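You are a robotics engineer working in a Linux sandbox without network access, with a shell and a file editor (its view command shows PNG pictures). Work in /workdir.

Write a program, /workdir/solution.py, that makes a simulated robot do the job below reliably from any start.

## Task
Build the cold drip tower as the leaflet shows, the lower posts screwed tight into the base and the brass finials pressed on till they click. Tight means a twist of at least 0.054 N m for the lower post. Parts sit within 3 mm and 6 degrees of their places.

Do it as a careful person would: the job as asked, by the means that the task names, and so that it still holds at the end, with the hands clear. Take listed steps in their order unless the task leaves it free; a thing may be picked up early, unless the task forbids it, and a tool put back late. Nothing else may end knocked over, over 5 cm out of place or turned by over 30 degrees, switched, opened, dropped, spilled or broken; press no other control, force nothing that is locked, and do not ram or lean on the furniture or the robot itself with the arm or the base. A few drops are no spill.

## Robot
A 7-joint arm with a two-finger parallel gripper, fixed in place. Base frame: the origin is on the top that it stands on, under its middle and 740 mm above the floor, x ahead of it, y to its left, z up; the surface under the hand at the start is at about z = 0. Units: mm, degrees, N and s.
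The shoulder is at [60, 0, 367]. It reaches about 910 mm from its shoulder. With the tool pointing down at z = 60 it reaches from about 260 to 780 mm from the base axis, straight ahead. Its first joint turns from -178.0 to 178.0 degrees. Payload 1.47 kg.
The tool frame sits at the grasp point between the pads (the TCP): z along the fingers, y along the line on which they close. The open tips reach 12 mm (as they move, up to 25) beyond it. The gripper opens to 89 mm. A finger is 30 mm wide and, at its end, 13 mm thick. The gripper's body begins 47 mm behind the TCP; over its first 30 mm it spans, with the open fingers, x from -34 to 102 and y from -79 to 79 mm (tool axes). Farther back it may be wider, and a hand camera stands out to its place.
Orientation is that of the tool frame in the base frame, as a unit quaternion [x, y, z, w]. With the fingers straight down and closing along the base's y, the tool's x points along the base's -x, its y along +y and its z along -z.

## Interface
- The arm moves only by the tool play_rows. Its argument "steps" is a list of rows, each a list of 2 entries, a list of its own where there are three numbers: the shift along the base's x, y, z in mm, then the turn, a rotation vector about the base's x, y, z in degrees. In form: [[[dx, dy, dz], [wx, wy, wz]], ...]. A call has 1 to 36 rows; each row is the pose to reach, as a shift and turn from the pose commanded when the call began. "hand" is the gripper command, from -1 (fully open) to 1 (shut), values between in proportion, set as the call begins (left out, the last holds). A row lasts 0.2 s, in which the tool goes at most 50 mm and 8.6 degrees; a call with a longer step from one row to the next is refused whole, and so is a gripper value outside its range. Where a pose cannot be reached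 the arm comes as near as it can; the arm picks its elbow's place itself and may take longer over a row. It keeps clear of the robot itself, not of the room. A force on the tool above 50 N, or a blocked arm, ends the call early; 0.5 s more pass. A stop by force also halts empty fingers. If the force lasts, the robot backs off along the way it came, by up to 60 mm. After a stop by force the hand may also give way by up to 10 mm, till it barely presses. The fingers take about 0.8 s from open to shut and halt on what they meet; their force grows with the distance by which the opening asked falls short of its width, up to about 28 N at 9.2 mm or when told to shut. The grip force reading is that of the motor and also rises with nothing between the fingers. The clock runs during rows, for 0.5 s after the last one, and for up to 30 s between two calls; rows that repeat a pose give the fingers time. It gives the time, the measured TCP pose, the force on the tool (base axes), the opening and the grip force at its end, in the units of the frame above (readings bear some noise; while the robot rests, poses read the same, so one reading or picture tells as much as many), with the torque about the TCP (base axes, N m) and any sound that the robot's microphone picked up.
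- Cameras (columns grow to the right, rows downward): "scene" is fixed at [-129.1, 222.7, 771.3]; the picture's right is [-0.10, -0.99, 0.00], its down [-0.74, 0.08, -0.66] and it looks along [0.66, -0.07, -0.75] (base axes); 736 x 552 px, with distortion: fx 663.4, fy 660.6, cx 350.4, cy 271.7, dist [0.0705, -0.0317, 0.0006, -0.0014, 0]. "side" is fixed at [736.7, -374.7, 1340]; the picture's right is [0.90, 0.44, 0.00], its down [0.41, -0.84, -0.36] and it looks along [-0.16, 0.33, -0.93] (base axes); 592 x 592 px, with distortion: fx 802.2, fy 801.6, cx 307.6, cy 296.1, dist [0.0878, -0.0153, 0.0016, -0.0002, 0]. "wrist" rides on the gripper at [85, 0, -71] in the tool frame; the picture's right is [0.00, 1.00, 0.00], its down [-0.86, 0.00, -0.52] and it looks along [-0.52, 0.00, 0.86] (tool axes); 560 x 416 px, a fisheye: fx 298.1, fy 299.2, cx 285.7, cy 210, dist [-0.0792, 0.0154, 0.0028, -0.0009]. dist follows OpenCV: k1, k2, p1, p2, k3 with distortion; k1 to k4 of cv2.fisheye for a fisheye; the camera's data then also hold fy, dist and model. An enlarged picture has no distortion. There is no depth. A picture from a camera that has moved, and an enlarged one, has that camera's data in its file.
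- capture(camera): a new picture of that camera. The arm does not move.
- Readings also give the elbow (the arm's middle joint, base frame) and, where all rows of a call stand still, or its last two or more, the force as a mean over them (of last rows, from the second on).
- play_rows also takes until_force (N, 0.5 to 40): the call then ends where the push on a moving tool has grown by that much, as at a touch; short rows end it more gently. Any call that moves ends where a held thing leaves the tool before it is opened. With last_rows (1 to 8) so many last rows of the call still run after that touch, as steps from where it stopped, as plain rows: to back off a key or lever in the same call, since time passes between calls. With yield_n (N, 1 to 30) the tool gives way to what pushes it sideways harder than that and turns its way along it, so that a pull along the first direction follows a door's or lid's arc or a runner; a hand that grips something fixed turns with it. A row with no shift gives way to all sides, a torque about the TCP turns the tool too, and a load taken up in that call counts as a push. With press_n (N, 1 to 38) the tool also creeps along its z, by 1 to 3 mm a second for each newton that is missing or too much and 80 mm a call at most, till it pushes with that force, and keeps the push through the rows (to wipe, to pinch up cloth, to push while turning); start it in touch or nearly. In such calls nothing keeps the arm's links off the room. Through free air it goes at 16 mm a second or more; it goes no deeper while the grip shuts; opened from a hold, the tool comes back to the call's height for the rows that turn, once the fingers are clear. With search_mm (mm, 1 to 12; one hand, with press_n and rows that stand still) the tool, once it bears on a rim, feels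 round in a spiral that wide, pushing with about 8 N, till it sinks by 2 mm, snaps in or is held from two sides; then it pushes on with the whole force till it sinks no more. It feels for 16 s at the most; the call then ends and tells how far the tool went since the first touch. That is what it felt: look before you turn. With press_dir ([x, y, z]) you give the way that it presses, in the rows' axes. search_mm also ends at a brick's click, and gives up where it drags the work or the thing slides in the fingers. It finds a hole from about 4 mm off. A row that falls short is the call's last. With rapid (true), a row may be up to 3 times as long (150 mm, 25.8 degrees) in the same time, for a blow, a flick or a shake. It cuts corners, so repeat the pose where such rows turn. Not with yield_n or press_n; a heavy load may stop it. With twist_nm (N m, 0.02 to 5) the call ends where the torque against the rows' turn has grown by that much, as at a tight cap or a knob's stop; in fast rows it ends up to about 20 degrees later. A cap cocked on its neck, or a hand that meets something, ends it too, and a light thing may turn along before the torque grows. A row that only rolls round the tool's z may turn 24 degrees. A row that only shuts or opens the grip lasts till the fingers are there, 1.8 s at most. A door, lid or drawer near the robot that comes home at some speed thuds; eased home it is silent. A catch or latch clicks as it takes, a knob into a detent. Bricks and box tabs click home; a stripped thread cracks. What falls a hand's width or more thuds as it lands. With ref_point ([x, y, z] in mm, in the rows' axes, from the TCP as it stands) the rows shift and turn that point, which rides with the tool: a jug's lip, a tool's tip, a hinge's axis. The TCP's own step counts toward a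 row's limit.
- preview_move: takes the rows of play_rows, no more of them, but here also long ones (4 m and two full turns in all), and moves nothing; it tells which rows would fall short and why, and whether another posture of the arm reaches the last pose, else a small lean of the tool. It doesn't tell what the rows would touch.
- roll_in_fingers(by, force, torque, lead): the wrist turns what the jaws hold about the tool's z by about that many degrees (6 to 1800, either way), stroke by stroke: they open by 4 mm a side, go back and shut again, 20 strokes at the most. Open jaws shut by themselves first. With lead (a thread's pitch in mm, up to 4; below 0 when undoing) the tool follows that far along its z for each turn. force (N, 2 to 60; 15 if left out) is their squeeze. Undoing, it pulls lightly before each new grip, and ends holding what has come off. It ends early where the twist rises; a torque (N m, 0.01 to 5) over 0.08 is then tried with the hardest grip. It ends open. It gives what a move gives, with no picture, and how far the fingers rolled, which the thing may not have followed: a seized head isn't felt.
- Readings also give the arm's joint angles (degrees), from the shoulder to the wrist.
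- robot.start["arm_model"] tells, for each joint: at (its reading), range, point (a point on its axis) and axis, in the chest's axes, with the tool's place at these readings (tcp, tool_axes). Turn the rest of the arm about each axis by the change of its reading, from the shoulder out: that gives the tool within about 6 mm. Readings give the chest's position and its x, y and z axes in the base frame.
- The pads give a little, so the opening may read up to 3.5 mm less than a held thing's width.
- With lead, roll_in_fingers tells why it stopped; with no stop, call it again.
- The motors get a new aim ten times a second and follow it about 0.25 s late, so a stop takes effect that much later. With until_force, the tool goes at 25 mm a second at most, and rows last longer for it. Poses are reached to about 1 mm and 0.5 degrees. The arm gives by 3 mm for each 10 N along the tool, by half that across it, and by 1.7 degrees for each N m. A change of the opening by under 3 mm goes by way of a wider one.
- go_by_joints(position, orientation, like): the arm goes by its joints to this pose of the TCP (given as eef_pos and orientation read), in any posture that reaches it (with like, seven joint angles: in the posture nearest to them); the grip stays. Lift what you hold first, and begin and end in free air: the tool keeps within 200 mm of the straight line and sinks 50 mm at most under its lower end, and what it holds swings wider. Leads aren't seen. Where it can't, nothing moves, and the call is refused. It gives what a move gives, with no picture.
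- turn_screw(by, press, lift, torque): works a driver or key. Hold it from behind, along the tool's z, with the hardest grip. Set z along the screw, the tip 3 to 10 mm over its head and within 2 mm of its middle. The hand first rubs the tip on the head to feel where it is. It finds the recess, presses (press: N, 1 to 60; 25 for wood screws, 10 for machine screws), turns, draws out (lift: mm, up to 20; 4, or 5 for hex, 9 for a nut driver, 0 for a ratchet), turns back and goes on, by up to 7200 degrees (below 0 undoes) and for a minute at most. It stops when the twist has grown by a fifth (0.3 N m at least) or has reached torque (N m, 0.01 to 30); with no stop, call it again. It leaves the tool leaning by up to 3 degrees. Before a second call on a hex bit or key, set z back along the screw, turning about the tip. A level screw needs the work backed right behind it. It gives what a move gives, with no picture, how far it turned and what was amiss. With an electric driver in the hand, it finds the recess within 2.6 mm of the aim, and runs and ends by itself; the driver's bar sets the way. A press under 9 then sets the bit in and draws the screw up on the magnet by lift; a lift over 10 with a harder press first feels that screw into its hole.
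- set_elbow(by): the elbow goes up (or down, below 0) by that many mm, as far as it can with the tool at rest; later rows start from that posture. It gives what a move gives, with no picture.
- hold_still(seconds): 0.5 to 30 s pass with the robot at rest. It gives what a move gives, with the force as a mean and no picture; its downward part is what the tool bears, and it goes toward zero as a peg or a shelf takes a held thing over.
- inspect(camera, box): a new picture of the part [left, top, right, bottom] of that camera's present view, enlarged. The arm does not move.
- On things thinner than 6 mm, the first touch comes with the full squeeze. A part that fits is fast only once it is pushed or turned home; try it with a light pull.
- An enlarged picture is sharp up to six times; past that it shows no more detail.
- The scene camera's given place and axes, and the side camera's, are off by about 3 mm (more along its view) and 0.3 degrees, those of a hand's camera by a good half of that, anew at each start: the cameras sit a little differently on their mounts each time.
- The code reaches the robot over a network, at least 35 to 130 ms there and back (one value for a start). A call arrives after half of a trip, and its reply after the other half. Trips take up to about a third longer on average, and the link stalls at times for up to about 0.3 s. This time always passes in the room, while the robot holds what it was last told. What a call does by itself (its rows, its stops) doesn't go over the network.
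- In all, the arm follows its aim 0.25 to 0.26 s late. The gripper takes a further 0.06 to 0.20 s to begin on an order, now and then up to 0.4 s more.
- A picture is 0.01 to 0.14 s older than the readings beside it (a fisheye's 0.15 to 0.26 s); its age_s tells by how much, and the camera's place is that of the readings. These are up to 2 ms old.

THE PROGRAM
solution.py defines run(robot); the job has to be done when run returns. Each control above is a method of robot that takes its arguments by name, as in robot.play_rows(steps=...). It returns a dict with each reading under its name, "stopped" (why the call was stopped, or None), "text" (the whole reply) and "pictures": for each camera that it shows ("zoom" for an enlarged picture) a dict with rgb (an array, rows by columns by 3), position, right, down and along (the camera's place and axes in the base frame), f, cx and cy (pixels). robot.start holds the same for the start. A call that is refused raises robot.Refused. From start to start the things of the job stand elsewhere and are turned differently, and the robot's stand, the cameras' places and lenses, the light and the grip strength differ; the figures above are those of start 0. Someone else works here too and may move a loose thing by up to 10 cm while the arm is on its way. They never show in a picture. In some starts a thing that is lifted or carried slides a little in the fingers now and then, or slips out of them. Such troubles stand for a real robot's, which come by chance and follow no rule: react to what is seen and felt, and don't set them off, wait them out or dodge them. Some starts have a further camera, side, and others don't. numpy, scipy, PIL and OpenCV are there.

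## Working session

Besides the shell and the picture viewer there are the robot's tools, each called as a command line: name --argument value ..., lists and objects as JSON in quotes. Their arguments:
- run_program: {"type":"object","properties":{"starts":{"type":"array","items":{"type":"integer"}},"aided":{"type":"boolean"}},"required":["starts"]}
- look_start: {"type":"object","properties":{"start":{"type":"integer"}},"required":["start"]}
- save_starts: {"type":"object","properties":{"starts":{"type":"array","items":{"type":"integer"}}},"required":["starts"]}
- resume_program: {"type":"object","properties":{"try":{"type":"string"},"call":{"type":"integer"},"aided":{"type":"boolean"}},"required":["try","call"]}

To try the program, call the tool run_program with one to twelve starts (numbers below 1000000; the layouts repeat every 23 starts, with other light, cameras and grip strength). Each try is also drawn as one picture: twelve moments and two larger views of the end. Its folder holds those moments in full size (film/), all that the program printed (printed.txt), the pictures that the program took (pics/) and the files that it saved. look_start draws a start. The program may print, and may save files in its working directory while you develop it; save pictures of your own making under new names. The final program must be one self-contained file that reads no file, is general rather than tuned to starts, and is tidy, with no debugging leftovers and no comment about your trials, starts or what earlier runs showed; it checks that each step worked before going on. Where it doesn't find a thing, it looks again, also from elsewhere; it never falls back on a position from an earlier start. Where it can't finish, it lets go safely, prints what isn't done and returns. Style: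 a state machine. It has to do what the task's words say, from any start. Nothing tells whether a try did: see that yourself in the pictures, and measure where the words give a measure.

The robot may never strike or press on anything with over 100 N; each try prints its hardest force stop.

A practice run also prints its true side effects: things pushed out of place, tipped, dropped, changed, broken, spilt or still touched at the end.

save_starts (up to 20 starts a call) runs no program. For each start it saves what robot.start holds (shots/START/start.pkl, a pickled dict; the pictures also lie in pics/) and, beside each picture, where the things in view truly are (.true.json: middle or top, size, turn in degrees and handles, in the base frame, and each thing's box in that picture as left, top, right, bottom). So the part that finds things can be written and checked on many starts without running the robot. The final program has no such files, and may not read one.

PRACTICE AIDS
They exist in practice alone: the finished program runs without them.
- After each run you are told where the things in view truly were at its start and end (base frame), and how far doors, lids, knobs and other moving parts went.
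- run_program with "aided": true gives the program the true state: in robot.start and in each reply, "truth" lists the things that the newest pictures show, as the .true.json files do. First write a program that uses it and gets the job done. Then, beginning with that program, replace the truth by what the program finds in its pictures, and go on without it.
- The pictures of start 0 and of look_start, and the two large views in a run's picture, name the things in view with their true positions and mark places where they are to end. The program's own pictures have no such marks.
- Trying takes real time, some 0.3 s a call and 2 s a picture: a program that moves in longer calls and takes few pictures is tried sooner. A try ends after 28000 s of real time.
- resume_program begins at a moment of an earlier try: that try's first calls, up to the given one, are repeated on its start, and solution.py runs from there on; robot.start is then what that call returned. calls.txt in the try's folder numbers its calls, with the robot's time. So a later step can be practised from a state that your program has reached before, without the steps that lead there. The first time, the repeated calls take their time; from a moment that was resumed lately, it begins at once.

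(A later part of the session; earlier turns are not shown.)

```bash
cd /workdir && sed -n 360,700p src/2_vision.py
```

```text
        views = [view for view in self.views if view.shows(body) > 0.3]
        across = max(3, shape.radius / 12)
        reach = (across, across, max(5, shape.size / 3.5))
        for _ in range(2 if views else 0):
            slide(body, views, self.known, reach)
            if shape in SHELVES:
                fit(body, views, [2, 2, 2, leeway, leeway, 1], self.known, (3, 1.5))
                align_holes(body, views)
            fit(body, views, [2, 2, 2, leeway, leeway, 3], self.known, (3, 1.5, 0.8)[leeway < 1:])
            matches.append(self.judge(body))
            if shape in POSTS:
                reverse = end_for_end(body)
                slide(reverse, views, self.known, (1, 1, 8))
                fit(reverse, views, [2, 2, 2, leeway, leeway, 3], self.known, (1.5, 0.8))
                matches.append(self.judge(reverse))
                body = best_of(matches).body
            gap = self.gap_under(body)
            if not 2 < abs(gap) < 15:
                break
            sight = np.mean([unit(view.eye - body.centre) for view in views], 0)
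            body, reach = Body(shape, shift(-gap * sight / sight[2]) @ body.pose), (2, 2, 2)
        return best_of(matches)

    def sees(self, body, view):
        """Whether the body is in the view, and not behind the tower."""
        points = body.skin[::5, :3]
        hidden = [other.shape.hides(other.local(points), other.local(view.eye)) for other in self.scene.placed.values()]
        return view.shows(body) > 0.7 and np.mean(np.any(hidden, 0)) < 0.3

    def confirms(self, body):
        """Whether the body is where it was thought to be; if so, its pose is set afresh."""
        score, fresh = self.refine(body, leeway_of(body))
        if score > FAIR and norm(fresh.centre - body.centre) < 5:
            body.pose, body.views = fresh.pose, fresh.views
        return body.pose is fresh.pose

    def standing(self, shape, seed):
        """The shape's best poses near the seed on its foot or on its head. The first is likelier."""
        matches = []
        for score, body in self.sweep(shape, seed, [Z, -Z], 0.7 * shape.size):
            if score > self.gate and (body.axis[2] > 0 or shape not in SHELVES):
                level = self.refine(body, 0.1)
                if not level.body:
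                    continue
                askew = Body(shape, level.body.pose)
                fit(askew, level.body.views, [2, 2, 2, 5, 5, 1], self.known)
                matches += [Match(level.score + 0.02 + 0.01 * body.axis[2], level.body), self.judge(askew)]
        return matches

    def lying(self, shape, seed):
        """The shape's best poses near the seed on its side."""
        matches = self.sweep(shape, seed, leaning_axes(Z, shape.resting_lean, 30), 0.7 * shape.size)
        other_way = next(m for m in matches if angle_between(m.body.axis, matches[0].body.axis) > 60)
        return [self.refine(body, 4) for score, body in (matches[0], other_way) if score > self.gate]

    def leaning(self, shape, seed):
        """The shape's best poses near the seed, whichever way it points."""
        matches, tried = [], []
        for score, body in self.sweep(shape, seed, all_axes(18), 0.7 * shape.size):
            if score > self.gate and len(tried) < 4 and all(angle_between(body.axis, a) > 40 for a in tried):
                tried.append(body.axis)
                matches.append(self.refine(body, 10))
        return matches

    def pivoted(self, post, spot):
        """The post's best poses with either brass end at the spot; its shaft may not stand out."""
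        heights, axes, matches = np.linspace(2, post.height - 2, 30), np.array(all_axes(3)), []
        brass = np.any([(low < heights) & (heights < high) for low, high in post.brass], 0)
        for end in np.mean(post.brass, 1):
            points, votes = spot + axes[:, None] * (heights - end)[:, None], 0
            for view, evidence, valid in zip(self.views, self.evidence, self.valid):
                seen = (view.at(evidence, points) - 0.3) * view.at(valid, points)
                votes = votes + seen[:, brass, BRASS].mean(1) + seen[:, ~brass, WALNUT].mean(1)
            axis = axes[np.argmax(votes)]
            matches.append(self.refine(posed(post, spot + (post.height / 2 - end) * axis, axis), 4))
        return matches

    def find(self, shapes, region, least):
        """Those of the shapes that are found with that score in the region, measured from the base."""
        wanted, found = Counter(shapes), []

        def accept(body):
            wanted[body.shape] -= 1
            found.append(body)
            self.account_for(body)

        for group in (SHELVES, (GROUNDS, WATER, CARAFE), POSTS, (LID,), (SPREADER, FILTER), (VALVE,), (FINIAL,)):
            doubtful, count = [], sum(wanted[shape] for shape in group)
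            for seed in self.seeds(group[0], region, count + 7) if count else ():
                here = []
                for poses in (self.standing, self.lying, self.leaning):
                    here += [match for shape in group if wanted[shape] for match in poses(shape, seed)]
                    if best_of(here).score > GOOD:
                        accept(best_of(here).body)
                        break
                else:
                    doubtful += here
            for post in (shape for shape in group if shape in POSTS and wanted[shape]):
                doubtful += [match for spot in self.seeds(FINIAL, region, 8) for match in self.pivoted(post, spot)]
            for score, body in sorted(doubtful, key=lambda match: -match.score):
                if score > least and wanted[body.shape] and self.judge(body).score > least:
                    accept(body)
        return found


def leeway_of(body):
    """How far a body's axis may be off: hardly at all where it stands on a flat end."""
    return 0.1 if abs(body.axis[2]) > 0.9998 else 4


def still_there(body, view, others, strictness):
    """Whether a close view shows the body where it was seen before; if so, its pose is set afresh."""
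    least, leeway, matches = strictness * CLOSE_SCORE[body.shape.material], leeway_of(body), []
    for reaches in ((1.2, 0.8), (3, 1.5, 0.8)):
        fresh = Body(body.shape, body.pose)
        fit(fresh, [view], [1.5, 1.5, 1.5, leeway, leeway, 1], others, reaches)
        matches.append(Match(edge_score(fresh, [view], others), fresh))
    score, fresh = best_of(matches)
    if score < least:
        return False
    if body.shape in POSTS and edge_score(end_for_end(fresh), [view], others) > score + 0.03:
        return False
    body.views.append(view)
    fit(fresh, body.views, [2, 2, 2, leeway, leeway, 1], others, (1.5, 0.8))
    body.pose = fresh.pose
    return edge_score(fresh, [view], others) > 0.8 * least


def find_held(shape, expected, tool, view, others):
    """The part in the fingers: about as expected, or else slid, swung or sagging between the pads."""
    body = Body(shape, expected)
    sight = frame(body.centre, body.centre - view.eye, tool[:3, 1])
    slide(body, [view], others, (2.5, 2.5, 0), sight)
    fit(body, [view], [0.7, 0.7, 1.5, 0.2, 0.3, 0.2], others, (1.2, 0.8), sight)
    matches = [Match(edge_score(body, [view], others) + 0.1, body)]
    body.pose = shift(-transform(inv(sight), body.centre)[2] * sight[:3, 2]) @ body.pose
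    pads = tool @ shift(12 * Z)
    if shape in SHELVES:
        hinge = np.cross(Y, expected[:3, 2] @ tool[:3, :3])
        slips = [(turn(hinge, sag), 0, [1, 0.5, 1, 1.5, 2, 1.5]) for sag in (2, -2, 4, -4, 6.5, -6.5)]
    else:
        slips = [(turn(Y, swing), drop, [3, 0.3, 3, 0.5, 6, 1.5] if swing else [0.7, 0.3, 3, 0.3, 1, 0.5])
                 for swing in (0, -8, 8, -18, 18) for drop in [*np.arange(0, min(shape.size, 42), 4), -4, -8]]
    for swing, drop, spread in slips:
        if best_of(matches).score < 0.88:
            body = Body(shape, shift(-drop * Z) @ pads @ swing @ inv(pads) @ expected)
            fit(body, [view], spread, others, (4, 2, 0.8), tool)
            unlikeliness = 0.001 * abs(drop) + 0.005 * angle_between(body.axis, expected[:3, 2])
            matches.append(Match(edge_score(body, [view], others) - unlikeliness, body))
    return best_of(matches)


def is_seated(body, views, others):
    """Whether the views show the body in the seat where it was left; if so, its pose is set afresh."""
    fresh = Body(body.shape, body.pose)
    fit(fresh, views, [0.5, 0.5, 0.7, 0.4, 0.4, 0.5], others, (1.5, 0.8))
    seated = (edge_score(fresh, views, others) > CLOSE_SCORE[body.shape.material]
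              and norm(fresh.centre - body.centre) < 2.2)
    if seated:
        body.pose = fresh.pose
    return seated


def measure_base(scene, close, wide):
    """The base's exact pose, or None. The camera's place on its mount is fitted along with it."""
    rough, lens = scene.base, close[0].lens
    centre = Finder(close, scene, []).sweep(BASE, rough.centre, [Z], 35)[0].body.centre
    base = Body(BASE, shift(centre - rough.centre) @ rough.pose)
    fit(base, close, [6, 6, 6, 0.1, 0.1, 1], (), (8, 4, 2))
    align_holes(base, close)
    fit(base, close + wide, [3, 3, 3, 0.1, 0.1, 2], (), (3, 2, 1.2, 0.8, 0.8), lens=lens)
    return base if edge_score(base, close) > FAIR else None


def find_board(views):
    """The base's rough pose, from the row of three dark discs on the pale board, and its score."""
    step, origin = 6, np.array([-400.0, -1000.0, 30.0])
    ground = origin + step * lattice(range(270), range(334), [0])[:, :, 0]
    total, count = 0, 1e-6
    for view in views:
        red, green, blue = cv2.split(view.at(view.image, ground) + 3)
        wooden = ramp(red / blue, 1.15, 1.3) * (red > green) * view.at(view.free, ground)
        usual = np.sum(green * wooden) / (wooden.sum() + 1)
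        total, count = total + wooden * np.log(green / (usual + 1)), count + wooden
    shade = (total / np.maximum(count, 1)).astype("f")
    places = step * lattice(range(-74, 75), range(-74, 75), [0])[:, :, 0]
    best = Match(-1, None)
    for angle in range(-180, 180, 2):
        local = (places @ turn(Z, angle)[:3, :3])[..., :2]
        board = np.all((local > BOARD[0, :2]) & (local < [BOARD[1, 0], 150]), -1)
        discs = np.min([norm(local - at, axis=-1) for at in [(0, 0)] + SHELF_OFFSETS], 0) < 73
        kernel = (board & ~discs) / np.sum(board & ~discs) - discs / discs.sum()
        scores = cv2.filter2D(shade, -1, kernel.astype("f"), borderType=cv2.BORDER_CONSTANT)
        if scores.max() > best.score:
            foot = ground.reshape(-1, 3)[np.argmax(scores)] - 18 * Z
            best = Match(scores.max(), Body(BASE, shift(foot) @ turn(Z, angle)))
    return best


def board_colour(views, base):
    points = transform(base.pose, lattice(*[np.linspace(*span, 50) for span in BOARD.T[:2]], [0])[:, :, 0])
    return np.median(np.concatenate([v.at(v.image, points)[v.at(v.free, points) > 0.99] for v in views]), 0)


def find_leaflet(views, base):
    """The pose of the middle of the leaflet's lower edge: x along that edge, z up the sheet."""
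    papers = [view.paleness() for view in views]
    best = np.array([-170.0, 290, 0])
    for reach, inset in (([130, 70, 20], 16), ([30, 14, 4], 7), ([8, 4, 1], 3)):
        trials = best + reach * lattice(*[np.linspace(-1, 1, 11)] * 3).reshape(-1, 3)
        poses = (base.pose @ shift(trials * [1, 1, 0] + (TABLE[1, 2] + 5) * Z) @ turn(Z, trials[:, 2])
                 @ turn(X, -LEAFLET_LEAN))
        score = 0
        for sign in (1, -1):
            half, low = LEAFLET_WIDTH / 2 - sign * inset, sign * inset
            border = np.r_[np.linspace([-half, 0, low], [half, 0, low], 30),
                           lattice([-half, half], [0], np.linspace(low, 150, 8)).reshape(-1, 3)]
            points = transform(poses, border)
            score = score + sign * sum(view.at(paper, points).sum(1) for view, paper in zip(views, papers))
        best = trials[np.argmax(score)]
    return poses[np.argmax(score)]


def find_cloth(views, base, leaflet):
    """Balls that fill the heap of pale cloth on the table."""
    step = 6
    ground = lattice(np.arange(BOARD[0, 0], TABLE[1, 0], step), np.arange(BOARD[0, 1], TABLE[1, 1], step),
                     [TABLE[1, 2] + 4])[:, :, 0]
    points = transform(base.pose, ground)
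    pale, seen = 0, 1e-6
    for view in views:
        pale = pale + view.at(view.paleness(), points)
        seen = seen + view.at(view.free, points)
    beside = np.abs(transform(inv(leaflet), points)[..., 0]) > LEAFLET_WIDTH / 2 + 30
    cloth = beside & (pale / seen > 0.7) & (ground[..., 1] > BOARD[1, 1])
    depth = step * ndimage.distance_transform_edt(cloth | beside & (seen < 0.5) & (ground[..., 1] > 330))
    wide = ndimage.binary_propagation(depth > 45, mask=depth > 16)
    depth, balls = depth * (wide & cloth), []
    while depth.max() > 0:
        radius, centre = depth.max(), points.reshape(-1, 3)[np.argmax(depth)]
        balls.append(Body(Block((0, 0, 0), radius), shift(centre + radius / 4 * Z)))
        depth[norm(points - centre, axis=-1) + depth < radius + 14] = 0
    return balls


class Scene:
    """What is known about the table: the fixed things, the loose parts and the tower so far."""

    def __init__(self, base, leaflet=None, cloth=()):
        at = base.pose
        self.base, self.cloth, self.loose, self.placed = base, list(cloth), [], {}
        self.doubted = []  # parts that are kept clear of until they have been looked for
        self.shunned = []  # spots to which the robot would not take its wrist
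        self.tried = []  # the poses of the tool at which it was to grip a part, in the present step
        self.table, self.board = box(at, TABLE), box(at, BOARD)
        holders = [holder(at, *measures) for measures in HOLDERS]
        self.supports = [base, self.table, self.board, *holders, *[box(at, rail) for rail in RAILS]]
        self.fixtures = [*self.supports, box(at, WALL), box(at, WALL_SHELF), *STAND, *cloth]
        self.unseen = leaflet is None
        if self.unseen:
            self.leaflet = box(at, UNSEEN_BACK)
            self.fixtures.append(box(at, UNSEEN_FRONT))
        else:
            self.leaflet = box(leaflet, [(-LEAFLET_WIDTH / 2, 0, -5), (LEAFLET_WIDTH / 2, 60, LEAFLET_HEIGHT)])
        self.fixtures.append(self.leaflet)
        self.inlays = [base, *holders[:6], holder(at @ shift(10.5 * Z), 0, 0, 29, 0, 0.5, PALE),
                       *[holder(at @ shift(19.5 * Z), x, y, 6.3, 4.3, 0.5, BRASS) for x, y, _ in CORNERS]]

    def parts(self, *left_out):
        return [body for body in self.loose + list(self.placed.values()) if body not in left_out]

    def obstacles(self, *left_out):
        return self.fixtures + self.doubted + self.shunned + self.parts(*left_out)

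    def doubt(self, body):
        self.loose.remove(body)
        self.doubted.append(body)

    def lies_open(self, index):
        """Whether the part placed in that step could be knocked off, with nothing over it."""
        covered = any(i > index and (STEPS[i].support == index or STEPS[i].shape in SHELVES) for i in self.placed)
        return not covered and STEPS[index].shape not in (LOWER, FILTER)

    def seat(self, index):
        """Where the part of that step belongs: upright, on its support as that was seen to stand."""
        step, seat = STEPS[index], shift(nominal_foot(index))
        if step.support in self.placed:
            mouth = step.offset.clip(0) + step.entry * Z
            seat[:2, 3] = self.base.local(transform(self.placed[step.support].pose, mouth))[:2]
        return self.base.pose @ seat

    def in_seat(self, body, index):
        """Whether the body stands in the seat of that step, though perhaps not yet fast."""
        off = body.centre - Body(body.shape, self.seat(index)).centre
        lean = angle_between(body.axis * np.sign(body.axis[2]) if body.shape in SHELVES else body.axis, Z)
        return norm(off[:2]) < 2.5 and abs(off[2]) < (6 if body.shape in (LOWER, FINIAL) else 2.2) and lean < 5

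    def missing(self):
        return list((Counter(step.shape for step in STEPS)
                     - Counter(body.shape for body in self.parts())).elements())

    def take_stock(self, views, regions, least, **options):
        """Brings the list of loose parts up to date with the views."""
        finder = Finder(views, self, self.inlays + list(self.placed.values()), **options)
        for body in list(self.loose):
            if sum(finder.sees(body, view) for view in views) >= 2 and not finder.confirms(body):
                self.doubt(body)
            else:
                finder.account_for(body)
        for region in regions:
            self.loose += finder.find(self.missing(), region, least)
        self.doubted = [body for body in self.doubted if body.shape in self.missing()]

    def tower_height(self):
        tops = [self.base.local(body.centre)[2] + body.shape.height / 2 for body in self.placed.values()]
        return max(tops, default=0)

    def wood_mask(self, view):
        """1 where the view has bare wood behind the parts, so that pale ones stand out."""
        signs = lattice([-1, 1], [-1, 1], [-1, 1]).reshape(-1, 3)
        table, pale = np.zeros(view.size, np.uint8), np.zeros(view.size, np.uint8)
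        for block in [self.table, self.leaflet, STAND[0], *self.cloth]:
            half = block.shape.half + block.shape.rounding * 0.8
            corners = transform(block.pose, signs * half)
            lines = np.linspace(corners[:, None], corners[None], 24).reshape(-1, 3)
            pixels, depths = view.project(lines)
            if np.any(depths > 60):
                fill(table if block is self.table else pale, pixels[depths > 60], 1)
        return 1 - grown(np.maximum(1 - table, pale), 3)
```

```bash
cd /workdir && cat src/3_planning.py; cat dev/harness.py dev/h_drop.py dev/h_resume.py dev/sv.py dev/data.py; cat tmp/c.py
```

```text
# ------------------------------------------------------------------------------------------------
# Planning
# ------------------------------------------------------------------------------------------------

FINGER_GAP, ARM_GAP, TRAVEL_GAP = 1.2, 14, 20  # least clearances
SLACK = 0.3  # a gain in cost that is not worth searching for
YAWS = turn(Z, np.arange(0, 360, 15))

# hold is the part's pose in the tool frame; lean is the angle between the tool and the part's axis.
Grip = namedtuple("Grip", "hold width opening lean cost")
Stance = namedtuple("Stance", "cost tool posture")
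Leg = namedtuple("Leg", "stance by_rows")
# The tool comes to the part from the stance hover, and last of all from the offset back.
Transfer = namedtuple("Transfer", "cost body grip hold back hover")


def first(options):
    return next(filter(None, options), None)


def cheapest(options):
    return min(options, key=lambda option: option.cost, default=None)


def shelf_grips(shape):
    """One finger, or a corner of it, goes into the middle hole and the other on the rim."""
    bore = shape.outline[0, 0]
    for dip, lean in itertools.product((7, 5.5), (0, -45, 45) if shape is WIDE else (-45, 45)):
        inner = np.sqrt(bore ** 2 - (dip if lean else 15) ** 2)
        width, corner = shape.radius - inner, -15 * np.sign(lean)
        for side in (1, -1):
            tool = (shift([0, side * (inner + width / 2), shape.height - dip]) @ turn(Y, 180 + lean)
                    @ shift([-corner, 0, -fingertip(width)]))
            yield Grip(inv(tool), width, width + (12 if lean else 18), lean, abs(lean) / 30 + 7 - dip)


def round_grips(shape):
    """The pads lie on both sides of one of the spans, and the tool leans in the plane between them."""
    for rank, (low, high) in enumerate(shape.grips):
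        line = np.linspace(low, high, 40)[:, None] * Z
        width = 2 * max(shape.outline[i:i + 2, 0].max() for i, _ in shape.bands
                        if shape.outline[i, 1] < high - 1 and shape.outline[i + 1, 1] > low)
        tip, body = fingertip(width), [Body(shape, np.eye(4))]
        for lean, height, depth, aside in itertools.product(
                range(-165, 181, 15), np.linspace(low + 2.5, high - 2.5, 3 + (high - low) // 25),
                (3, 7, 14), (0, -9, 9)):
            tool = shift(height * Z) @ turn(Y, 180 + lean) @ shift([-aside, 0, depth - tip])
            on_pad = transform(inv(tool), line) - (tip - 19) * Z
            touch = (high - low) * np.mean((np.abs(on_pad[:, 0]) < 14) & (np.abs(on_pad[:, 2]) < 18.5))
            if touch > 4.5 and clearance(carried(tool, hand_balls(width + 3)), body) > 1:
                cost = (2 * rank + (lean / 90) ** 2 + abs(aside) / 18 + 3 * max(0, 1 - touch / 24) ** 2
                        + 2 * abs(np.sin(np.radians(lean))) / depth)
                yield Grip(inv(tool), width, width + 13, lean, cost)


def ball_grips():
    """The fingertips hold the finial by its ball alone, with one of them higher than the other."""
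    radius, height = FINIAL.outline[np.argmax(FINIAL.outline[:, 0])]
    for roll, lean, aside in itertools.product((-12, 12, -22, 22), range(-30, 31, 15), (0, -9, 9)):
        tool = (shift(height * Z) @ turn(X, roll) @ turn(Y, 180 + lean)
                @ shift([-aside, 0, 4 - fingertip(2 * radius)]))
        yield Grip(inv(tool), 2 * radius, 2 * radius + 9, lean, 4 + abs(roll) / 12 + abs(aside) / 18)


@cache
def grips_for(shape, exact):
    """The grips, the best first. A post is set exactly only if the camera sees its foot from the side."""
    grips = list(shelf_grips(shape) if shape in SHELVES else round_grips(shape))
    grips += ball_grips() if shape is FINIAL and not exact else ()
    return sorted((grip for grip in grips if grip.lean >= -15 or not (exact and shape in POSTS)),
                  key=lambda grip: grip.cost)


def posture_cost(postures):
    """Low where the elbow is up and no joint is near its end."""
    spare = np.minimum(postures - JOINT_LOW, JOINT_HIGH - postures) / [25, 25, 25, 7, 25, 25, 30]
    return np.sum((postures[..., [2, 4, 6]] / [70, 110, 200]) ** 2, -1) + 2 * np.sum((1 - spare).clip(0) ** 2, -1)


def tool_costs(tools, balls, obstacles, gap=FINGER_GAP):
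    """A first rating of tool poses, by the gripper alone: infinite where it cannot be."""
    along, offset = tools[..., :3, 2], tools[..., :3, 3] - SHOULDER
    wrist = offset - HAND[2] * along
    span = np.hypot(np.sum(wrist * along, -1), norm(np.cross(wrist, along), axis=-1) + HAND[0])
    lean = angle_between(along, -Z)
    costs, possible = np.full(lean.shape, np.inf), (span < 632) & (lean < 92)
    gaps = clearance(carried(tools[possible], balls), obstacles) - gap
    costs[possible] = np.where(gaps > 0, 2 * np.exp(-np.maximum(gaps, 0) / 2.5), np.inf)
    return costs + (lean / 60) ** 2 + 2 * ramp(span, 590, 632) ** 2


def crowding(gaps):
    """The cost of bringing the arm that near to things: it touches them sooner than it seems to."""
    return 24 * ramp(-gaps, -NEAR, -ARM_GAP) ** 3


def stances_for(tool, obstacles, near, pull=1):
    """The few best postures that reach the pose with the arm clear of the obstacles."""
    postures = postures_for(tool)
    if not len(postures):
        return []
    gaps = clearance(arm_balls(postures), obstacles)
    costs = posture_cost(postures) + pull * norm(postures - near, axis=1) / 200 + crowding(gaps)
    return [Stance(costs[i], tool, postures[i]) for i in np.argsort(costs) if gaps[i] >= ARM_GAP][:4]


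def stance_after(stance, goal, obstacles):
    """The stance that the arm comes to when rows lead it straight to the goal, if it stays clear."""
    postures = follow(stance.posture, goal)
    if postures is None:
        return None
    gaps = clearance(arm_balls(postures), obstacles)
    cost = stance.cost + crowding(gaps.min()) - crowding(gaps[0])
    return Stance(cost, goal, postures[-1]) if gaps.min() > min(ARM_GAP, gaps[0]) - 2 else None


def way_out(stance, balls, obstacles, directions, length, gap=FINGER_GAP / 2):
    """The stance that far along the direction which keeps the balls clearest, if any keeps that gap."""
    tools = shift(unit(directions)[:, None] * np.linspace(0, length, 8)[1:, None]) @ stance.tool
    gaps = clearance(carried(tools, balls), obstacles)
    order = np.argsort(0.5 * np.arange(len(tools)) - np.minimum(gaps, 3).sum(1))
    return first(stance_after(stance, tools[i, -1], obstacles) for i in order if gaps[i].min() > gap)


def retreat(stance, opening, obstacles, gap=FINGER_GAP / 2):
    """Two stances that take the open fingers off a part and on to where the camera sees it, or None."""
    back, balls = -stance.tool[:3, 2], hand_balls(opening)
    near = way_out(stance, balls, obstacles, [back, Z, back + Z], 30, gap)
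    homeward = unit(SHOULDER - stance.tool[:3, 3])
    far = near and way_out(near, balls, obstacles, [back, back + Z, Z, Z + homeward], 70, gap)
    return far and (near, far)


def best_put(body, hold, width, places, obstacles, near, gap):
    """The best stance that sets the held body at one of the places and leaves the fingers that gap."""
    tools, found = places @ inv(hold), []
    costs = tool_costs(tools, hand_balls(width + 8), obstacles, gap)
    for i in np.argsort(costs)[:24]:
        if costs[i] == np.inf or found and costs[i] + SLACK > cheapest(found).cost:
            break
        for stance in stances_for(tools[i], obstacles, near):
            above = stance_after(stance, shift(55 * Z) @ tools[i], obstacles)
            way = above and retreat(stance, width + 8, obstacles + [Body(body.shape, places[i])], gap - 0.6)
            if way:
                found.append(stance._replace(cost=max(above.cost, way[1].cost) + costs[i]))
                break
    return cheapest(found)


def pick_options(body, grips, places, scene):
    """Ways to grip the body that leave the gripper room at one of the places, the best first.

    They cost more where something would stand between the camera and the body, and where they
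    are like one that has been tried.
    """
    obstacles, queue, order = scene.obstacles(body), [], itertools.count()
    for grip in grips:
        while queue and queue[0][0] < 2 * grip.cost:
            yield heapq.heappop(queue)
        tools = body.pose @ YAWS @ inv(grip.hold)
        holds = inv(tools) @ body.pose if body.shape in SHELVES else grip.hold[None]
        puts = tool_costs(places @ inv(holds)[:, None], hand_balls(grip.width + 8), obstacles).min(1)
        if puts.min() < np.inf:
            costs = grip.cost + tool_costs(tools, hand_balls(grip.opening), obstacles)
            sight = np.linspace(CAMERA - 30 * Z, Body(body.shape, grip.hold).centre, 14)[:-3]
            costs += 2 * (clearance(carried(tools, np.c_[sight, [6] * len(sight)]), obstacles) < 0)
            for other in scene.tried:
                costs += 1.5 * (norm(tools[:, :3] - other[:3], axis=1) < [0.6, 0.6, 0.6, 25]).all(1)
            for cost, tool, hold, put in zip(costs, tools, itertools.cycle(holds), itertools.cycle(puts)):
                if cost + put < np.inf:
                    heapq.heappush(queue, (cost + put, next(order), cost, grip, tool, hold))
    yield from sorted(queue)


def plan_transfer(body, places, scene, posture, exact):
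    """The best way to pick the body up and set it at one of the places, if there is one."""
    obstacles, found, tried = scene.obstacles(body), [], Counter()
    for bound, _, cost, grip, tool, hold in pick_options(body, grips_for(body.shape, exact), places, scene):
        if len(found) >= 30 or found and bound + 2 * SLACK > cheapest(found).cost:
            break
        attitude = tuple(np.round(tool[:3, :3].ravel(), 2))
        tried[attitude] += 1
        if tried[attitude] > 2 or sum(plan.grip.lean == grip.lean for plan in found) >= 10:
            continue
        picks = stances_for(tool, obstacles, posture, 0.2)
        way = first(retreat(pick, grip.opening, obstacles + [body]) for pick in picks)
        put = way and best_put(body, hold, grip.width, places, obstacles, way[0].posture, FINGER_GAP)
        if put:
            near, hover = way
            found.append(Transfer(cost + hover.cost + put.cost, body, grip, inv(tool) @ body.pose,
                                  near.tool[:3, 3] - tool[:3, 3], hover))
    return cheapest(found)


def plan_screwing(post, obstacles, posture):
    """A stance straight over the standing post, 60 mm short of gripping it."""
    tools = post.pose @ shift(155 * Z) @ YAWS @ turn(Y, 180)
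    return cheapest([stance for tool in tools for stance in stances_for(tool, obstacles, posture)])


def turned_places(shape, pose):
    """The places that differ from the pose only in how the part is turned about its axis."""
    return pose @ (YAWS[::8] if shape in SHELVES else YAWS)


def spare_places(body, scene, lying):
    """Places for the body on the clearest spot of the board: upright, or else on its side."""
    shape, obstacles = body.shape, scene.obstacles(body)
    spots = lattice(*[np.arange(low + shape.size, high - shape.size, 10) for low, high in BOARD.T[:2]], [0])
    spots = transform(scene.base.pose, spots.reshape(-1, 3))
    floor = [thing for thing in obstacles if thing not in (scene.table, scene.board)]
    room = sum(clearance(np.c_[spots + 15 * Z, np.full(len(spots), radius)][:, None], floor) * weight
               for radius, weight in ((shape.size - 20, 3), (shape.size + 20, 1)))
    spot = spots[np.argmax(room - np.abs(norm(spots[:, :2], axis=1) - 520) / 6)]
    bearing = np.degrees(np.arctan2(spot[1], spot[0]))
    places = []
    for lean, heading in [(shape.resting_lean, bearing + h) for h in range(90, 271, 45)] if lying else [(0, 0)]:
        rest = posed(shape, spot, transform(turn(Z, heading) @ turn(Y, lean), Z)).pose
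        rest[2, 3] += spot[2] - transform(rest, shape.circles)[..., 2].min()
        places.append(rest @ YAWS)
    return np.concatenate(places)


def plan_view(eye, target, camera, obstacles, posture, upright):
    """A few stances with the hand's camera near that eye and the target a little above its middle.

    With upright, the wrist turns as far as is needed for the fingers to point down.
    """
    tools, extras = [], []
    inward = unit([-eye[0], -eye[1], 0] if norm(eye[:2]) > 450 else [eye[0], eye[1], 0])
    for up, pull in itertools.product((0, 60, -50, 130), (0, 60, 130)):
        moved = eye + up * Z + pull * inward
        tools.append(frame(moved, target - moved) @ YAWS @ turn(X, -10) @ inv(camera))
        extras.append(np.hypot(up, pull) / 25)
    tools = np.array(tools)
    costs = tool_costs(tools, hand_balls(FULL_OPENING), obstacles, TRAVEL_GAP) + np.array(extras)[:, None]
    costs += upright * (angle_between(tools[..., :3, 2], -Z) / 15) ** 2
    tools, costs, found = tools.reshape(-1, 4, 4), costs.ravel(), []
    for i in np.argsort(costs)[:80]:
        if costs[i] == np.inf or found and costs[i] > cheapest(found).cost + 1:
            break
        found += [stance._replace(cost=stance.cost + costs[i]) for stance in stances_for(tools[i], obstacles, posture)]
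    for _ in range(3):
        best = cheapest(found)
        found = [stance for stance in found if np.abs(stance.posture - best.posture).max() > 45]
        yield best


def plain_routes(ends, obstacles, laden):
    """The straight route, and then ever higher ones that go up, across and down."""
    yield [Leg(ends[1], laden)]
    heights = [end.tool[2, 3] for end in ends]
    for level in np.arange(max(heights), 440, 35):
        raised = [stance_after(end, shift((level - height) * Z) @ end.tool, obstacles)
                  for end, height in zip(ends, heights) if level > height]
        if all(raised):
            yield [Leg(stance, laden) for stance in raised + ends[1:]]


def waypoints(ends, obstacles):
    """Stances above and beside the two ends of a route, and its middle."""
    middle = (ends[0].posture + ends[1].posture) / 2
    for end in (*ends, Stance(0, link_poses(middle)[-1], middle)):
        outward = unit(end.tool[:3, 3] * [1, 1, 0])
        inward, sideways = 0.4 * (480 - end.tool[:3, 3] @ outward) * outward, np.cross(Z, outward)
        offsets = [up * Z + aside for up in (40, 100, 170, 250, 340) for aside in (0 * Z, inward, -140 * sideways)]
        offsets += [up * Z + aside for up in (20, 120) for aside in 50 * circle(6)]
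        for offset in offsets:
            if end.tool[2, 3] + offset[2] < 480:
                yield from stances_for(shift(offset) @ end.tool, obstacles, end.posture, 10)[:1]


def plan_route(posture, goal, balls, obstacles, laden):
    """Legs from the posture to the goal, or None. A load goes by rows wherever it can."""
    def gaps_at(postures):
        """The places of the tool, and the clearances of the arm and of the hand."""
        tools = link_poses(postures)[-1]
        arm, hand = arm_balls(postures) + [0, 0, 0, ARM_GAP - 3], carried(tools, balls)
        return tools[..., :3, 3], np.stack([clearance(arm, obstacles), clearance(hand, obstacles)], -1)
< truncated lines 280-331 >

# ---- development harness ----
import pickle as _pk, time as _tm, traceback as _tb, os as _os
cv2.setNumThreads(1)
_LOG = None
def log(*a):
    print(*a, file=_LOG, flush=True)
class _Proxy:
    def __init__(s, robot):
        s.r, s.start, s.Refused, s.n, s.tag, s.t, s.truth = robot, robot.start, robot.Refused, 0, '', 0, None
        s.last = robot.start
    def __getattr__(s, name):
        def f(**k):
            try: r = getattr(s.r, name)(**k)
            except s.Refused as e:
                log('   REFUSED', name, e, np.round(s.last['joint angles']), {a: np.round(b) for a, b in k.items() if a in ('position', 'like')}); raise
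            s.n += 1; r0 = r
            if 'eef_pos' in r: s.last = r
            else: r = dict(s.last, **r)
            s.t = r['time_s']
            extra = [l for l in r['text'].split('\n') if l.strip() and not l.startswith(('time_s', 'eef_pos', 'orient', 'ft_force', 'torque', 'opening', 'gripper_f', 'joint', 'elbow', 'chest', 'stops so', 'mean force'))]
            kk = {a: (len(b) if a == 'steps' else b) for a, b in k.items() if a not in ('position', 'orientation', 'like', 'camera')}
            if name != 'hold_still':
                log('  ', s.n, '%.0f' % r['time_s'], name, kk, r['eef_pos'], 'o', r['opening'], 'F', r['ft_force'], 'q', np.round(r['joint angles']).astype(int).tolist(), ' ; '.join(extra)[:200] if name != 'inspect' else '')
            if name == 'inspect':
                p = dict(r['pictures']['zoom']); p['rgb'] = cv2.imencode('.png', p['rgb'])[1]
                _pk.dump(dict(pic=p, state={a: r[a] for a in ('eef_pos', 'orientation', 'opening', 'joint angles')}, truth=r.get('truth')), open('%03d_%s.pkl' % (s.n, s.tag), 'wb'))
            return r0
        return f
def _spy(name):
    fn = globals()[name]
    def f(*a, **k):
        t = _tm.process_time(); first = a[0]; before = first.pose if isinstance(first, Body) else a[1]
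        r = fn(*a, **k)
        if name == 'find_held':
            b = r.body; log('   @', name, b.shape.name, '%.2f' % r.score, twist(inv(a[2]) @ before, inv(a[2]) @ b.pose).round(1), '%.1fs' % (_tm.process_time() - t))
            _pk.dump((b.shape.name, before, b.pose, _P.n), open('%03d_held.dat' % _P.n, 'wb'))
        else:
            V = a[1] if isinstance(a[1], list) else [a[1]]
            log('   @', name, first.shape.name, r, '%.2f' % edge_score(first, V, a[2]), twist(before, first.pose).round(1), first.centre.round(1))
            _pk.dump((first.shape.name, before, first.pose, _P.n, [(b.shape.name, b.pose) for b in a[2] if isinstance(b.shape, Shape) and b.shape.name != 'holder']), open('%03d_%s.dat' % (_P.n, name), 'wb'))
        return r
    globals()[name] = f
def _dump(b):
    sc = b.scene
    return dict(base=sc.base.pose, leaflet=sc.leaflet.pose, cloth=[(c.shape.rounding, c.pose) for c in sc.cloth], loose=[(x.shape.name, x.pose) for x in sc.loose],
                placed={i: x.pose for i, x in sc.placed.items()}, mount=b.arm.lens.mount, colour=b.arm.lens.board_colour, posture=b.arm.posture, camera=b.arm.camera, index=b.index)
class Stop(Exception): pass
def run(robot):
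    global _LOG, _P
    _LOG = open('log.txt', 'w'); np.set_printoptions(precision=2, suppress=True, linewidth=200); t0 = _tm.time()
    _P = _Proxy(robot)
    for n in ('still_there', 'find_held', 'is_seated'): _spy(n)
    def wrap(name):
        fn = getattr(Builder, name)
        def f(self):
            _P.tag = name; c = _tm.process_time()
            log(name, self.index, self.index is not None and self.step.shape.name, 'real %.0f' % (_tm.time() - t0))
            if name in ('choose', 'review'): _pk.dump(_dump(self), open('%03d_scene.dat' % _P.n, 'wb'))
            if name == STOP_AT or _P.t > MAX_T: print('dev stop'); raise Stop
            try: r = fn(self)
            except Setback as e:
                log('SETBACK', name, e); raise
            if name in ('survey', 'search'): log('   @ found', [(x.shape.name, x.centre.round().tolist(), round(angle_between(x.axis, Z))) for x in self.scene.loose], 'missing', [x.name for x in self.scene.missing()], 'mount', twist(np.eye(4), self.arm.lens.mount), 'base', twist(np.eye(4), self.scene.base.pose))
            if name in ('choose', 'make_way') and r.__name__ == 'approach': p = self.plan; log('   @ plan', p.body.shape.name, p.body.centre.round(), 'T%.0f' % angle_between(p.body.axis, Z), 'lean', p.grip.lean, 'hold', p.hold[:3, 3].round(), 'cost %.1f' % p.cost, 'cpu %.1f' % (_tm.process_time() - c))
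            return r
        f.__name__ = name; setattr(Builder, name, f)
    src = open(__file__).read() if '__file__' in globals() and _os.path.exists(__file__) else ''
    for n in STATES: wrap(n)
    try: HOOK(_P)
    except Stop: pass
    except Exception: log(_tb.format_exc()); print(_tb.format_exc()[-200:])
    print('sim %.0f real %.0f cpu %.0f' % (_P.t, _tm.time() - t0, _tm.process_time()))
STATES = 'find_board survey choose make_way approach grasp lift carry seat press screw release verify set_down search recover review finish give_up'.split()
STOP_AT = None; MAX_T = 2400; SETBACKS_PER_STEP = 6
def HOOK(robot): Builder(robot).run()
# ---- test hook: lets go of some parts in mid-carry, to practise the recovery ----
import random as _rd
MAX_T = 3200; SETBACKS_PER_STEP = 6
DROPS = {61: [11, 15, 16], 62: [15, 16, 17], 63: [11, 16, 12], 64: [15, 6, 16], 65: [11, 13, 15], 66: [16, 8, 5], 67: [4, 15, 10], 68: [11, 16, 7], 82: [2, 14, 16], 77: [9, 11, 15]}
POPS = {62: 17, 66: 15, 67: 17}
def HOOK(robot):
    start = int(_os.getcwd().split('start')[-1]); rnd = _rd.Random(start)
    which = DROPS.get(start)
    todo = {i: (rnd.uniform(25, 60) if rnd.random() < 0.35 else rnd.uniform(60, 420)) for i in range(18) if (rnd.random() < 0.3 if which is None else i in which)}
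    log('   @ drops', {i: round(d) for i, d in todo.items()})
    b = Builder(robot); real = Arm.play
    def play(self, poses, **o):
        if self.holds() and _P.tag in ('lift', 'carry') and not b.aside and b.index in todo and not o:
            at = self.aim
            for k, p in enumerate(poses):
                todo[b.index] -= norm(p[:3, 3] - at[:3, 3]); at = p
                if todo[b.index] < 0:
                    del todo[b.index]; real(self, poses[:k + 1]); log('   @ FORCED DROP', b.body.shape.name, Body(b.body.shape, self.tool @ b.hold).centre.round())
                    rest = (poses[k + 1:k + 4] or [p] * 2)
                    self.call('play_rows', steps=[twist(self.aim, q).reshape(2, 3).tolist() for q in rest], hand=float(np.clip(1 - 2 * (self.opening + 12) / FULL_OPENING, -1, 1)))
                    self.aim = rest[-1]
                    return real(self, [self.aim] * 3, hand=1)
        return real(self, poses, **o)
    Arm.play = play
    verify = Builder.verify
    def popping(self):
        r = verify(self)
        if POPS.get(start) == self.index: del POPS[start]; self.arm.popped = True; log('   @ FORCED POP')
        return r
    popping.__name__ = 'verify'; Builder.verify = popping
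    b.run()
# ---- test hook: goes on from a saved scene ----
MAX_T = 6000
def resumed(robot, f):
    d = _pk.load(open(f, 'rb')); N = {s.shape.name: s.shape for s in STEPS}
    start = dict(robot.hold_still(seconds=0.5)); start['pictures'] = {c: robot.capture(camera=c)['pictures'][c] for c in ('wrist', 'scene')}
    robot.start = start; b = Builder(robot); b.arm.lens.mount, b.arm.lens.board_colour, b.arm.camera = d['mount'], d['colour'], d['camera']
    sc = b.scene = Scene(Body(BASE, d['base']), d['leaflet'] @ shift(-np.array([0, 30, (LEAFLET_HEIGHT - 5) / 2])), [Body(Block((0, 0, 0), r), p) for r, p in d['cloth']])
    sc.loose = [Body(N[n], p) for n, p in d['loose']]; sc.placed = {i: Body(STEPS[i].shape, p) for i, p in d['placed'].items()}
    b.find_board = lambda: b.choose; b.find_board.__name__ = 'find_board'
    return b
"""python dev/sv.py RUN first last [region]: Finder afresh on saved pictures, against the truth"""
import sys; sys.path.insert(0,'/workdir/dev')
from data import *
INV={v.name:k for k,v in NAMES.items()}
def check(run,a,b,regions=None,only=None,least=FAIR,**o):
    r='/workdir/runs/'+run; F=[f for f in sorted(glob.glob(r+'/*.pkl'),key=num) if a<=num(f)<=b]
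    S=sorted(glob.glob(r+'/*scene.dat'),key=num); S0=[f for f in S if num(f)<=a] or S[:1]
    sc,lens,_=scene_of(S0[-1]); D=[rd(f) for f in F]; D=[d for d in D if d['pic']['position'][2]<700]; V=[viewof(d,lens) for d in D]; T={}
    for x in D:
        for t in x['truth'] or []: T[(t['name'],round(t['centre'][0]/9),round(t['centre'][1]/9))]=t
    T=list(T.values()); t0=time.process_time()
    keep=[x for x in sc.loose if only and x.shape.name not in only]
    fd=Finder(V,sc,sc.inlays+list(sc.placed.values())+keep,**o)
    want=list((Counter(s.shape for s in STEPS)-Counter(x.shape for x in keep+list(sc.placed.values()))).elements())
    found=[]
    for reg in regions or [WORK_SPACE]:
        found+=fd.find(list((Counter(want)-Counter(x.shape for x in found)).elements()),reg,least)
    out=[]
    for x in found:
        t=min([t for t in T if t['name']==INV[x.shape.name]],key=lambda t:norm(t['centre']-x.centre),default=None)
        e=norm(t['centre']-x.centre) if t else 99; dt=abs(angle_between(x.axis,Z)-t['tilt']) if t else 99
        if e>2 or dt>3 or only: out.append('%s %s T%.0f err %.1f dT %.0f'%(x.shape.name,x.centre.round(),angle_between(x.axis,Z),e,dt))
    print(run,a,b,len(V),'views; missing',[s.name for s in (Counter(want)-Counter(x.shape for x in found)).elements()],out,'cpu %.0f'%(time.process_time()-t0),flush=True)
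    return sc,V,T,fd,found
if __name__=='__main__':
    for run in sys.argv[1:]:
        F=sorted(glob.glob('/workdir/runs/'+run+'/*_survey.pkl'),key=num)[:9]; check(run,num(F[0]),num(F[-1]))
import sys,glob,pickle,time; sys.path.insert(0,'/workdir/dev')
from sol import *
from geo import load,tile,start
np.set_printoptions(precision=2,suppress=True,linewidth=170)
NAMES={'upper post':UPPER,'lower post':LOWER,'wide holed shelf':WIDE,'narrow holed shelf':NARROW,'small glass carafe':CARAFE,'grounds glass':GROUNDS,'ceramic filter':FILTER,'drip spreader':SPREADER,'brass drip valve':VALVE,'water glass':WATER,'walnut tower lid':LID,'brass finial':FINIAL,'drip tower base':BASE}
def toolof(st):
    T=shift(st['eef_pos']); T[:3,:3]=Rotation.from_quat(st['orientation']).as_matrix(); return T
def viewof(d,lens): return View(d['pic'],lens,toolof(d['state']),d['state']['opening'])
OLD={int(r.split('start')[1]):r for r in glob.glob('/workdir/runs/009*')+glob.glob('/workdir/runs/010*')}
def old(s):
    D=[load(f'{OLD[s]}/sv{i}.pkl') for i in range(6)]; T={}
    for d in D:
        for t in d['truth']: T[(t['name'],round(t['centre'][0]/9),round(t['centre'][1]/9))]=t
    T=list(T.values()); a=[t for t in T if t['name']=='wide holed shelf'][0]['yaw']
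    lens=Lens(); V=[viewof(d,lens) for d in D]; B=turn(Z,a)@shift([540,21,12])
    P=transform(B,lattice(np.arange(-370,380,10),np.arange(-90,215,10),[0])[:,:,0])
    lens.board_colour=np.median(np.concatenate([v.at(v.image,P)[v.at(v.free,P)>.99] for v in V]),0)
    return V,B,T
def colour(m): return np.clip(m@np.array([[0,200,255],[30,30,180],[200,200,0],[255,255,255.]]),0,255).astype(np.uint8)
def draw(v,bodies,k=1,col=(0,0,255)):
    im=cv2.resize(np.clip(v.image[...,::-1],0,255).astype(np.uint8),None,fx=k,fy=k,interpolation=cv2.INTER_CUBIC).copy()
    for b in bodies:
        if v.shows(b)==0: continue
        P,_=b.shape.contour(b.local(v.eye),4*v.pixel_size(b.centre)/k)
        for u in (v.project(transform(b.pose,P))[0]+.5)*k-.5:
            if np.all(np.abs(u)<5000): cv2.circle(im,(int(round(u[0]*16)),int(round(u[1]*16))),10,col,-1,cv2.LINE_AA,4)
    return im
def rd(f):
    d=pickle.load(open(f,'rb'))
    if d['pic']['rgb'].ndim<3: d['pic']['rgb']=cv2.imdecode(d['pic']['rgb'],cv2.IMREAD_COLOR)
    return d
BYNAME={s.name:s for s in NAMES.values()}
def rundir(s,n=None):
    c=[r for r in sorted(glob.glob(f'/workdir/runs/*_start{s}')) if len(glob.glob(r+'/*_survey.pkl'))>=9 and (n is None or int(r.split('/')[-1][:3])==n)]
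    return c[-1]
def scene_of(f):
    d=pickle.load(open(f,'rb')); lens=Lens(); lens.mount=d['mount']; lens.board_colour=d['colour']
    leaf=d['leaflet']@shift(-np.array([0,30,(LEAFLET_HEIGHT-5)/2]))
    sc=Scene(Body(BASE,d['base']),leaf,[Body(Block((0,0,0),r),p) for r,p in d['cloth']])
    sc.loose=[Body(BYNAME[n],p) for n,p in d['loose']]; sc.placed={i:Body(STEPS[i].shape,p) for i,p in d['placed'].items()}
    return sc,lens,d
def survey(s,n=None):
    r=rundir(s,n); sc,lens,d=scene_of(sorted(glob.glob(r+'/*scene.dat'))[0]); sc.loose=[]
    D=[rd(f) for f in sorted(glob.glob(r+'/*_survey.pkl'))[:9]]; V=[viewof(x,lens) for x in D]
    T={}
    for x in D:
        for t in x['truth'] or []: T[(t['name'],round(t['centre'][0]/9),round(t['centre'][1]/9))]=t
    return sc,V[:3],V[3:],list(T.values()),d
def redo(s,n=None):
    """survey with base, leaflet measured afresh by the present code"""
    import os
    sc,C,W,T,d=survey(s,n); lens=C[0].lens; f=f'/workdir/tmp/cache{s}_{rundir(s,n).split("/")[-1][:3]}.pkl'
    if not os.path.exists(f):
        lens.mount=np.eye(4); a=round(twist(np.eye(4),sc.base.pose)[5]/45)*45
        b=measure_base(Scene(Body(BASE,turn(Z,a)@shift([545,18,12]))),C,W); lens.board_colour=board_colour(W,b); L=find_leaflet(W,b); K=find_cloth(W,b,L)
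        pickle.dump((b.pose,L,[(c.shape.rounding,c.pose) for c in K],lens.mount,lens.board_colour),open(f,'wb'))
    B,L,K,lens.mount,lens.board_colour=pickle.load(open(f,'rb'))
    return Scene(Body(BASE,B),L,[Body(Block((0,0,0),r),p) for r,p in K]),C,W,T,d
def wire(im,v,b,k=1,col=(0,255,0)):
    S=lattice([-1,1],[-1,1],[-1,1]).reshape(-1,3); P=transform(b.pose,S*b.shape.half)
    for i in range(8):
        for j in range(i):
            if np.abs(S[i]-S[j]).sum()==2:
                u,z=v.project(np.linspace(P[i],P[j],150))
                for q in u[z>30]*k:
                    if np.all(np.abs(q)<3000): cv2.circle(im,(int(q[0]),int(q[1])),1,col,-1)
    return im
num=lambda f:int(f.split('/')[-1].split('_')[0])
def scene_at(r,n):
    return scene_of([f for f in sorted(glob.glob(r+'/*scene.dat'),key=num) if num(f)<=n][-1])
def view_at(r,n,lens):
    d=rd(glob.glob(r+'/%03d_*.pkl'%n)[0]); return viewof(d,lens),d
import sys; sys.path.insert(0,'/workdir/dev')
from data import *
r='/workdir/runs/036_start54'
sc,lens,d=scene_of(r+'/511_scene.dat')
f=[b for b in sc.loose if b.shape is FINIAL][0]; print(f.centre,sc.base.local(f.centre),twist(np.eye(4),sc.base.pose))
for c in ((501,-624,12.2),(500,-624,12.2),(500,-623,11),(501,-625,13)):
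    b=posed(FINIAL,np.array(c),Z); sc.loose=[x for x in sc.loose if x.shape is not FINIAL]+[b]
    t=time.process_time(); p=plan_transfer(b,spare_places(b,sc,False),sc,d['posture'],False)
    print(c,p and (p.cost,p.grip.lean,p.grip.cost,p.hold[:3,3],p.hold[:3,2],p.hover.posture.round(),(b.pose@inv(p.hold))[:3,:3].round(2).tolist()),time.process_time()-t)
```

```bash
cd /workdir && sed -n 274,335p src/3_planning.py; cat dev/ed.py dev/build.sh dev/sum.sh dev/pics.py; ls runs | tail -30
```

```text
    """Legs from the posture to the goal, or None. A load goes by rows wherever it can."""
    def gaps_at(postures):
        """The places of the tool, and the clearances of the arm and of the hand."""
        tools = link_poses(postures)[-1]
        arm, hand = arm_balls(postures) + [0, 0, 0, ARM_GAP - 3], carried(tools, balls)
        return tools[..., :3, 3], np.stack([clearance(arm, obstacles), clearance(hand, obstacles)], -1)

    def try_leg(start, leg):
        """The posture after the leg, and a cost for how much closer than is safe it comes to things."""
        if leg.by_rows:
            tool = link_poses(start)[-1]
            samples = [twisted(tool, share * twist(tool, leg.stance.tool)) for share in np.linspace(0.15, 0.85, 6)]
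            blocked = clearance(carried(np.array(samples), balls), obstacles).min() < 0
            postures = None if blocked else follow(start, leg.stance.tool)
        else:
            postures = np.linspace(start, leg.stance.posture, 3 + int(np.abs(leg.stance.posture - start).max()))
        if postures is None or gaps_at(postures[2:-1:9])[1].min(initial=NEAR) < 0:
            return start, np.inf
        points, gaps = gaps_at(postures)
        way = np.r_[0, np.cumsum(norm(np.diff(points, axis=0), axis=1))][:, None]
        eased_off = np.minimum(gaps[0] + 0.15 * way, gaps[-1] + 0.15 * (way[-1] - way)) - 1.5
        bow = norm(points - np.linspace(points[0], points[-1], len(points)), axis=1).max()
        sag = points[[0, -1], 2].min() - points[:, 2].min()
        if np.any(gaps < np.minimum(eased_off, 4 if leg.by_rows else 10)) or bow > 170 or sag > 35:
            return start, np.inf
        risk = np.max(np.minimum(eased_off, TRAVEL_GAP) - gaps, initial=0) / (3 if leg.by_rows else 1.5)
        return postures[-1], risk + max(0, posture_cost(postures[-1]) - posture_cost(leg.stance.posture) - 0.5)

    ends = [Stance(0, link_poses(posture)[-1], posture), goal]
    for legs in plain_routes(ends, obstacles, laden):
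        at, cost = posture, 0
        for leg in legs:
            at, cost = try_leg(at, leg) if cost < SLACK else (at, cost)
        if cost < SLACK:
            return legs
    nodes = ends + [node for node in waypoints(ends, obstacles) if gaps_at(node.posture)[1].min() > 6]
    postures = np.array([node.posture for node in nodes])
    points, gaps = gaps_at(postures)
    costs = norm(points[:, None] - points, axis=2) / 200 + np.abs(postures[:, None] - postures).max(2) / 120
    queue, reached, order = [(0, 0, 0, True, 0, posture, [])], set(), itertools.count(1)
    while queue:
        bound, _, cost, checked, node, at, legs = heapq.heappop(queue)
        if node in reached or cost == np.inf:
            continue
        if not checked:
            at, extra = try_leg(at, legs[-1])
            heapq.heappush(queue, (bound + extra, next(order), cost + extra, True, node, at, legs))
        elif node == 1:
            return legs
        else:
            reached.add(node)
            for i, by_rows in itertools.product(set(range(len(nodes))) - reached, (False, True)):
                so_far = (cost + costs[node, i] + 0.5 + (i > 1) * max(0, TRAVEL_GAP - gaps[i].min()) / 4
                          + (by_rows != laden) * (6 if laden else 1))
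                heapq.heappush(queue, (so_far + 1.5 * costs[i, 1], next(order), so_far, False, i, at,
                                       legs + [Leg(nodes[i], by_rows)]))
    return None

def sub(p,pairs):
    p='/workdir/'+p; s=open(p).read()
    for a,b in pairs:
        assert s.count(a)==1,(p,a,s.count(a))
        s=s.replace(a,b)
    open(p,'w').write(s)
G,V,P,M='src/1_geometry.py','src/2_vision.py','src/3_planning.py','src/4_machine.py'
cd /workdir; cat src/[1-4]_*.py > dev/sol.py; cat dev/sol.py dev/harness.py $1 > solution.py
# sh dev/sum.sh RUN [shape]: one line for each decision
grep -E "^(Set|SET|make_way|screw|search|give_up|review|Traceback)|@ (plan|FORCED|drops|found)|slid|heard|roll_in" runs/$1/log.txt | python3 -c "
import sys,re
sh=sys.argv[1] if len(sys.argv)>1 else None
for l in sys.stdin:
    l=re.sub(r' real \d+| cpu [\d.]+','',l.strip())
    if '@ found' in l:
        F=re.findall(r\"\('([^']*)', \[([^]]*)\], (\d+)\)\",l); l='found '+'; '.join('%s %s T%s'%(n,c.replace('.0','').replace(' ',''),t) for n,c,t in F if (sh and sh in n) or int(t)>3)+' '+re.search(r'missing \[[^]]*\]',l).group(0)
    elif 'roll_in' in l: l=re.sub(r\"roll_in_fingers \{'by': (-?\d+)[^}]*\}\",r'roll\1',re.sub(r' q \[[^]]*\]','',l))
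    elif 'heard' in l: l=' '.join(l.split()[:1])+' '+re.search(r'heard[^;]*',l).group(0)
    print(l[:230])
" $2
"""python dev/pics.py RUN first last [cols] [size]: the zoom pictures of these calls, with fitted contours"""
import sys; sys.path.insert(0,'/workdir/dev')
from data import *
r=glob.glob('/workdir/runs/'+sys.argv[1])[0]; a,b=int(sys.argv[2]),int(sys.argv[3]); S=int(sys.argv[5]) if len(sys.argv)>5 else 400
num=lambda f:int(f.split('/')[-1].split('_')[0])
sc,lens,d=scene_of(sorted(glob.glob(r+'/*scene.dat'),key=num)[0]); ims=[]
for f in sorted(glob.glob(r+'/*.pkl'),key=num):
    k=num(f)
    if a<=k<=b:
        x=rd(f); v=viewof(x,lens); B=[]; im=None
        for g in glob.glob(r+'/%03d_*.dat'%k):
            if 'scene' not in g: t=pickle.load(open(g,'rb')); B.append(Body(BYNAME[t[0]],t[2]))
        im=cv2.resize(draw(v,B),(S,S*v.size[0]//v.size[1])); im=cv2.copyMakeBorder(im[:S],0,max(0,S-im.shape[0]),0,0,cv2.BORDER_CONSTANT)
        cv2.putText(im,f.split('/')[-1][:-4],(4,16),0,.55,(0,255,255),1); ims.append(im)
tile(ims,int(sys.argv[4]) if len(sys.argv)>4 else 4)
031_start41
031_start42
031_start43
032_start0
033_start14
034_start14
035_start0
036_start44
036_start45
036_start46
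036_start47
036_start51
036_start53
036_start54
036_start55
036_start57
036_start58
036_start59
036_start60
037_start54
038_start61
038_start62
038_start63
038_start64
038_start65
038_start66
038_start67
038_start68
038_start77
038_start82
```

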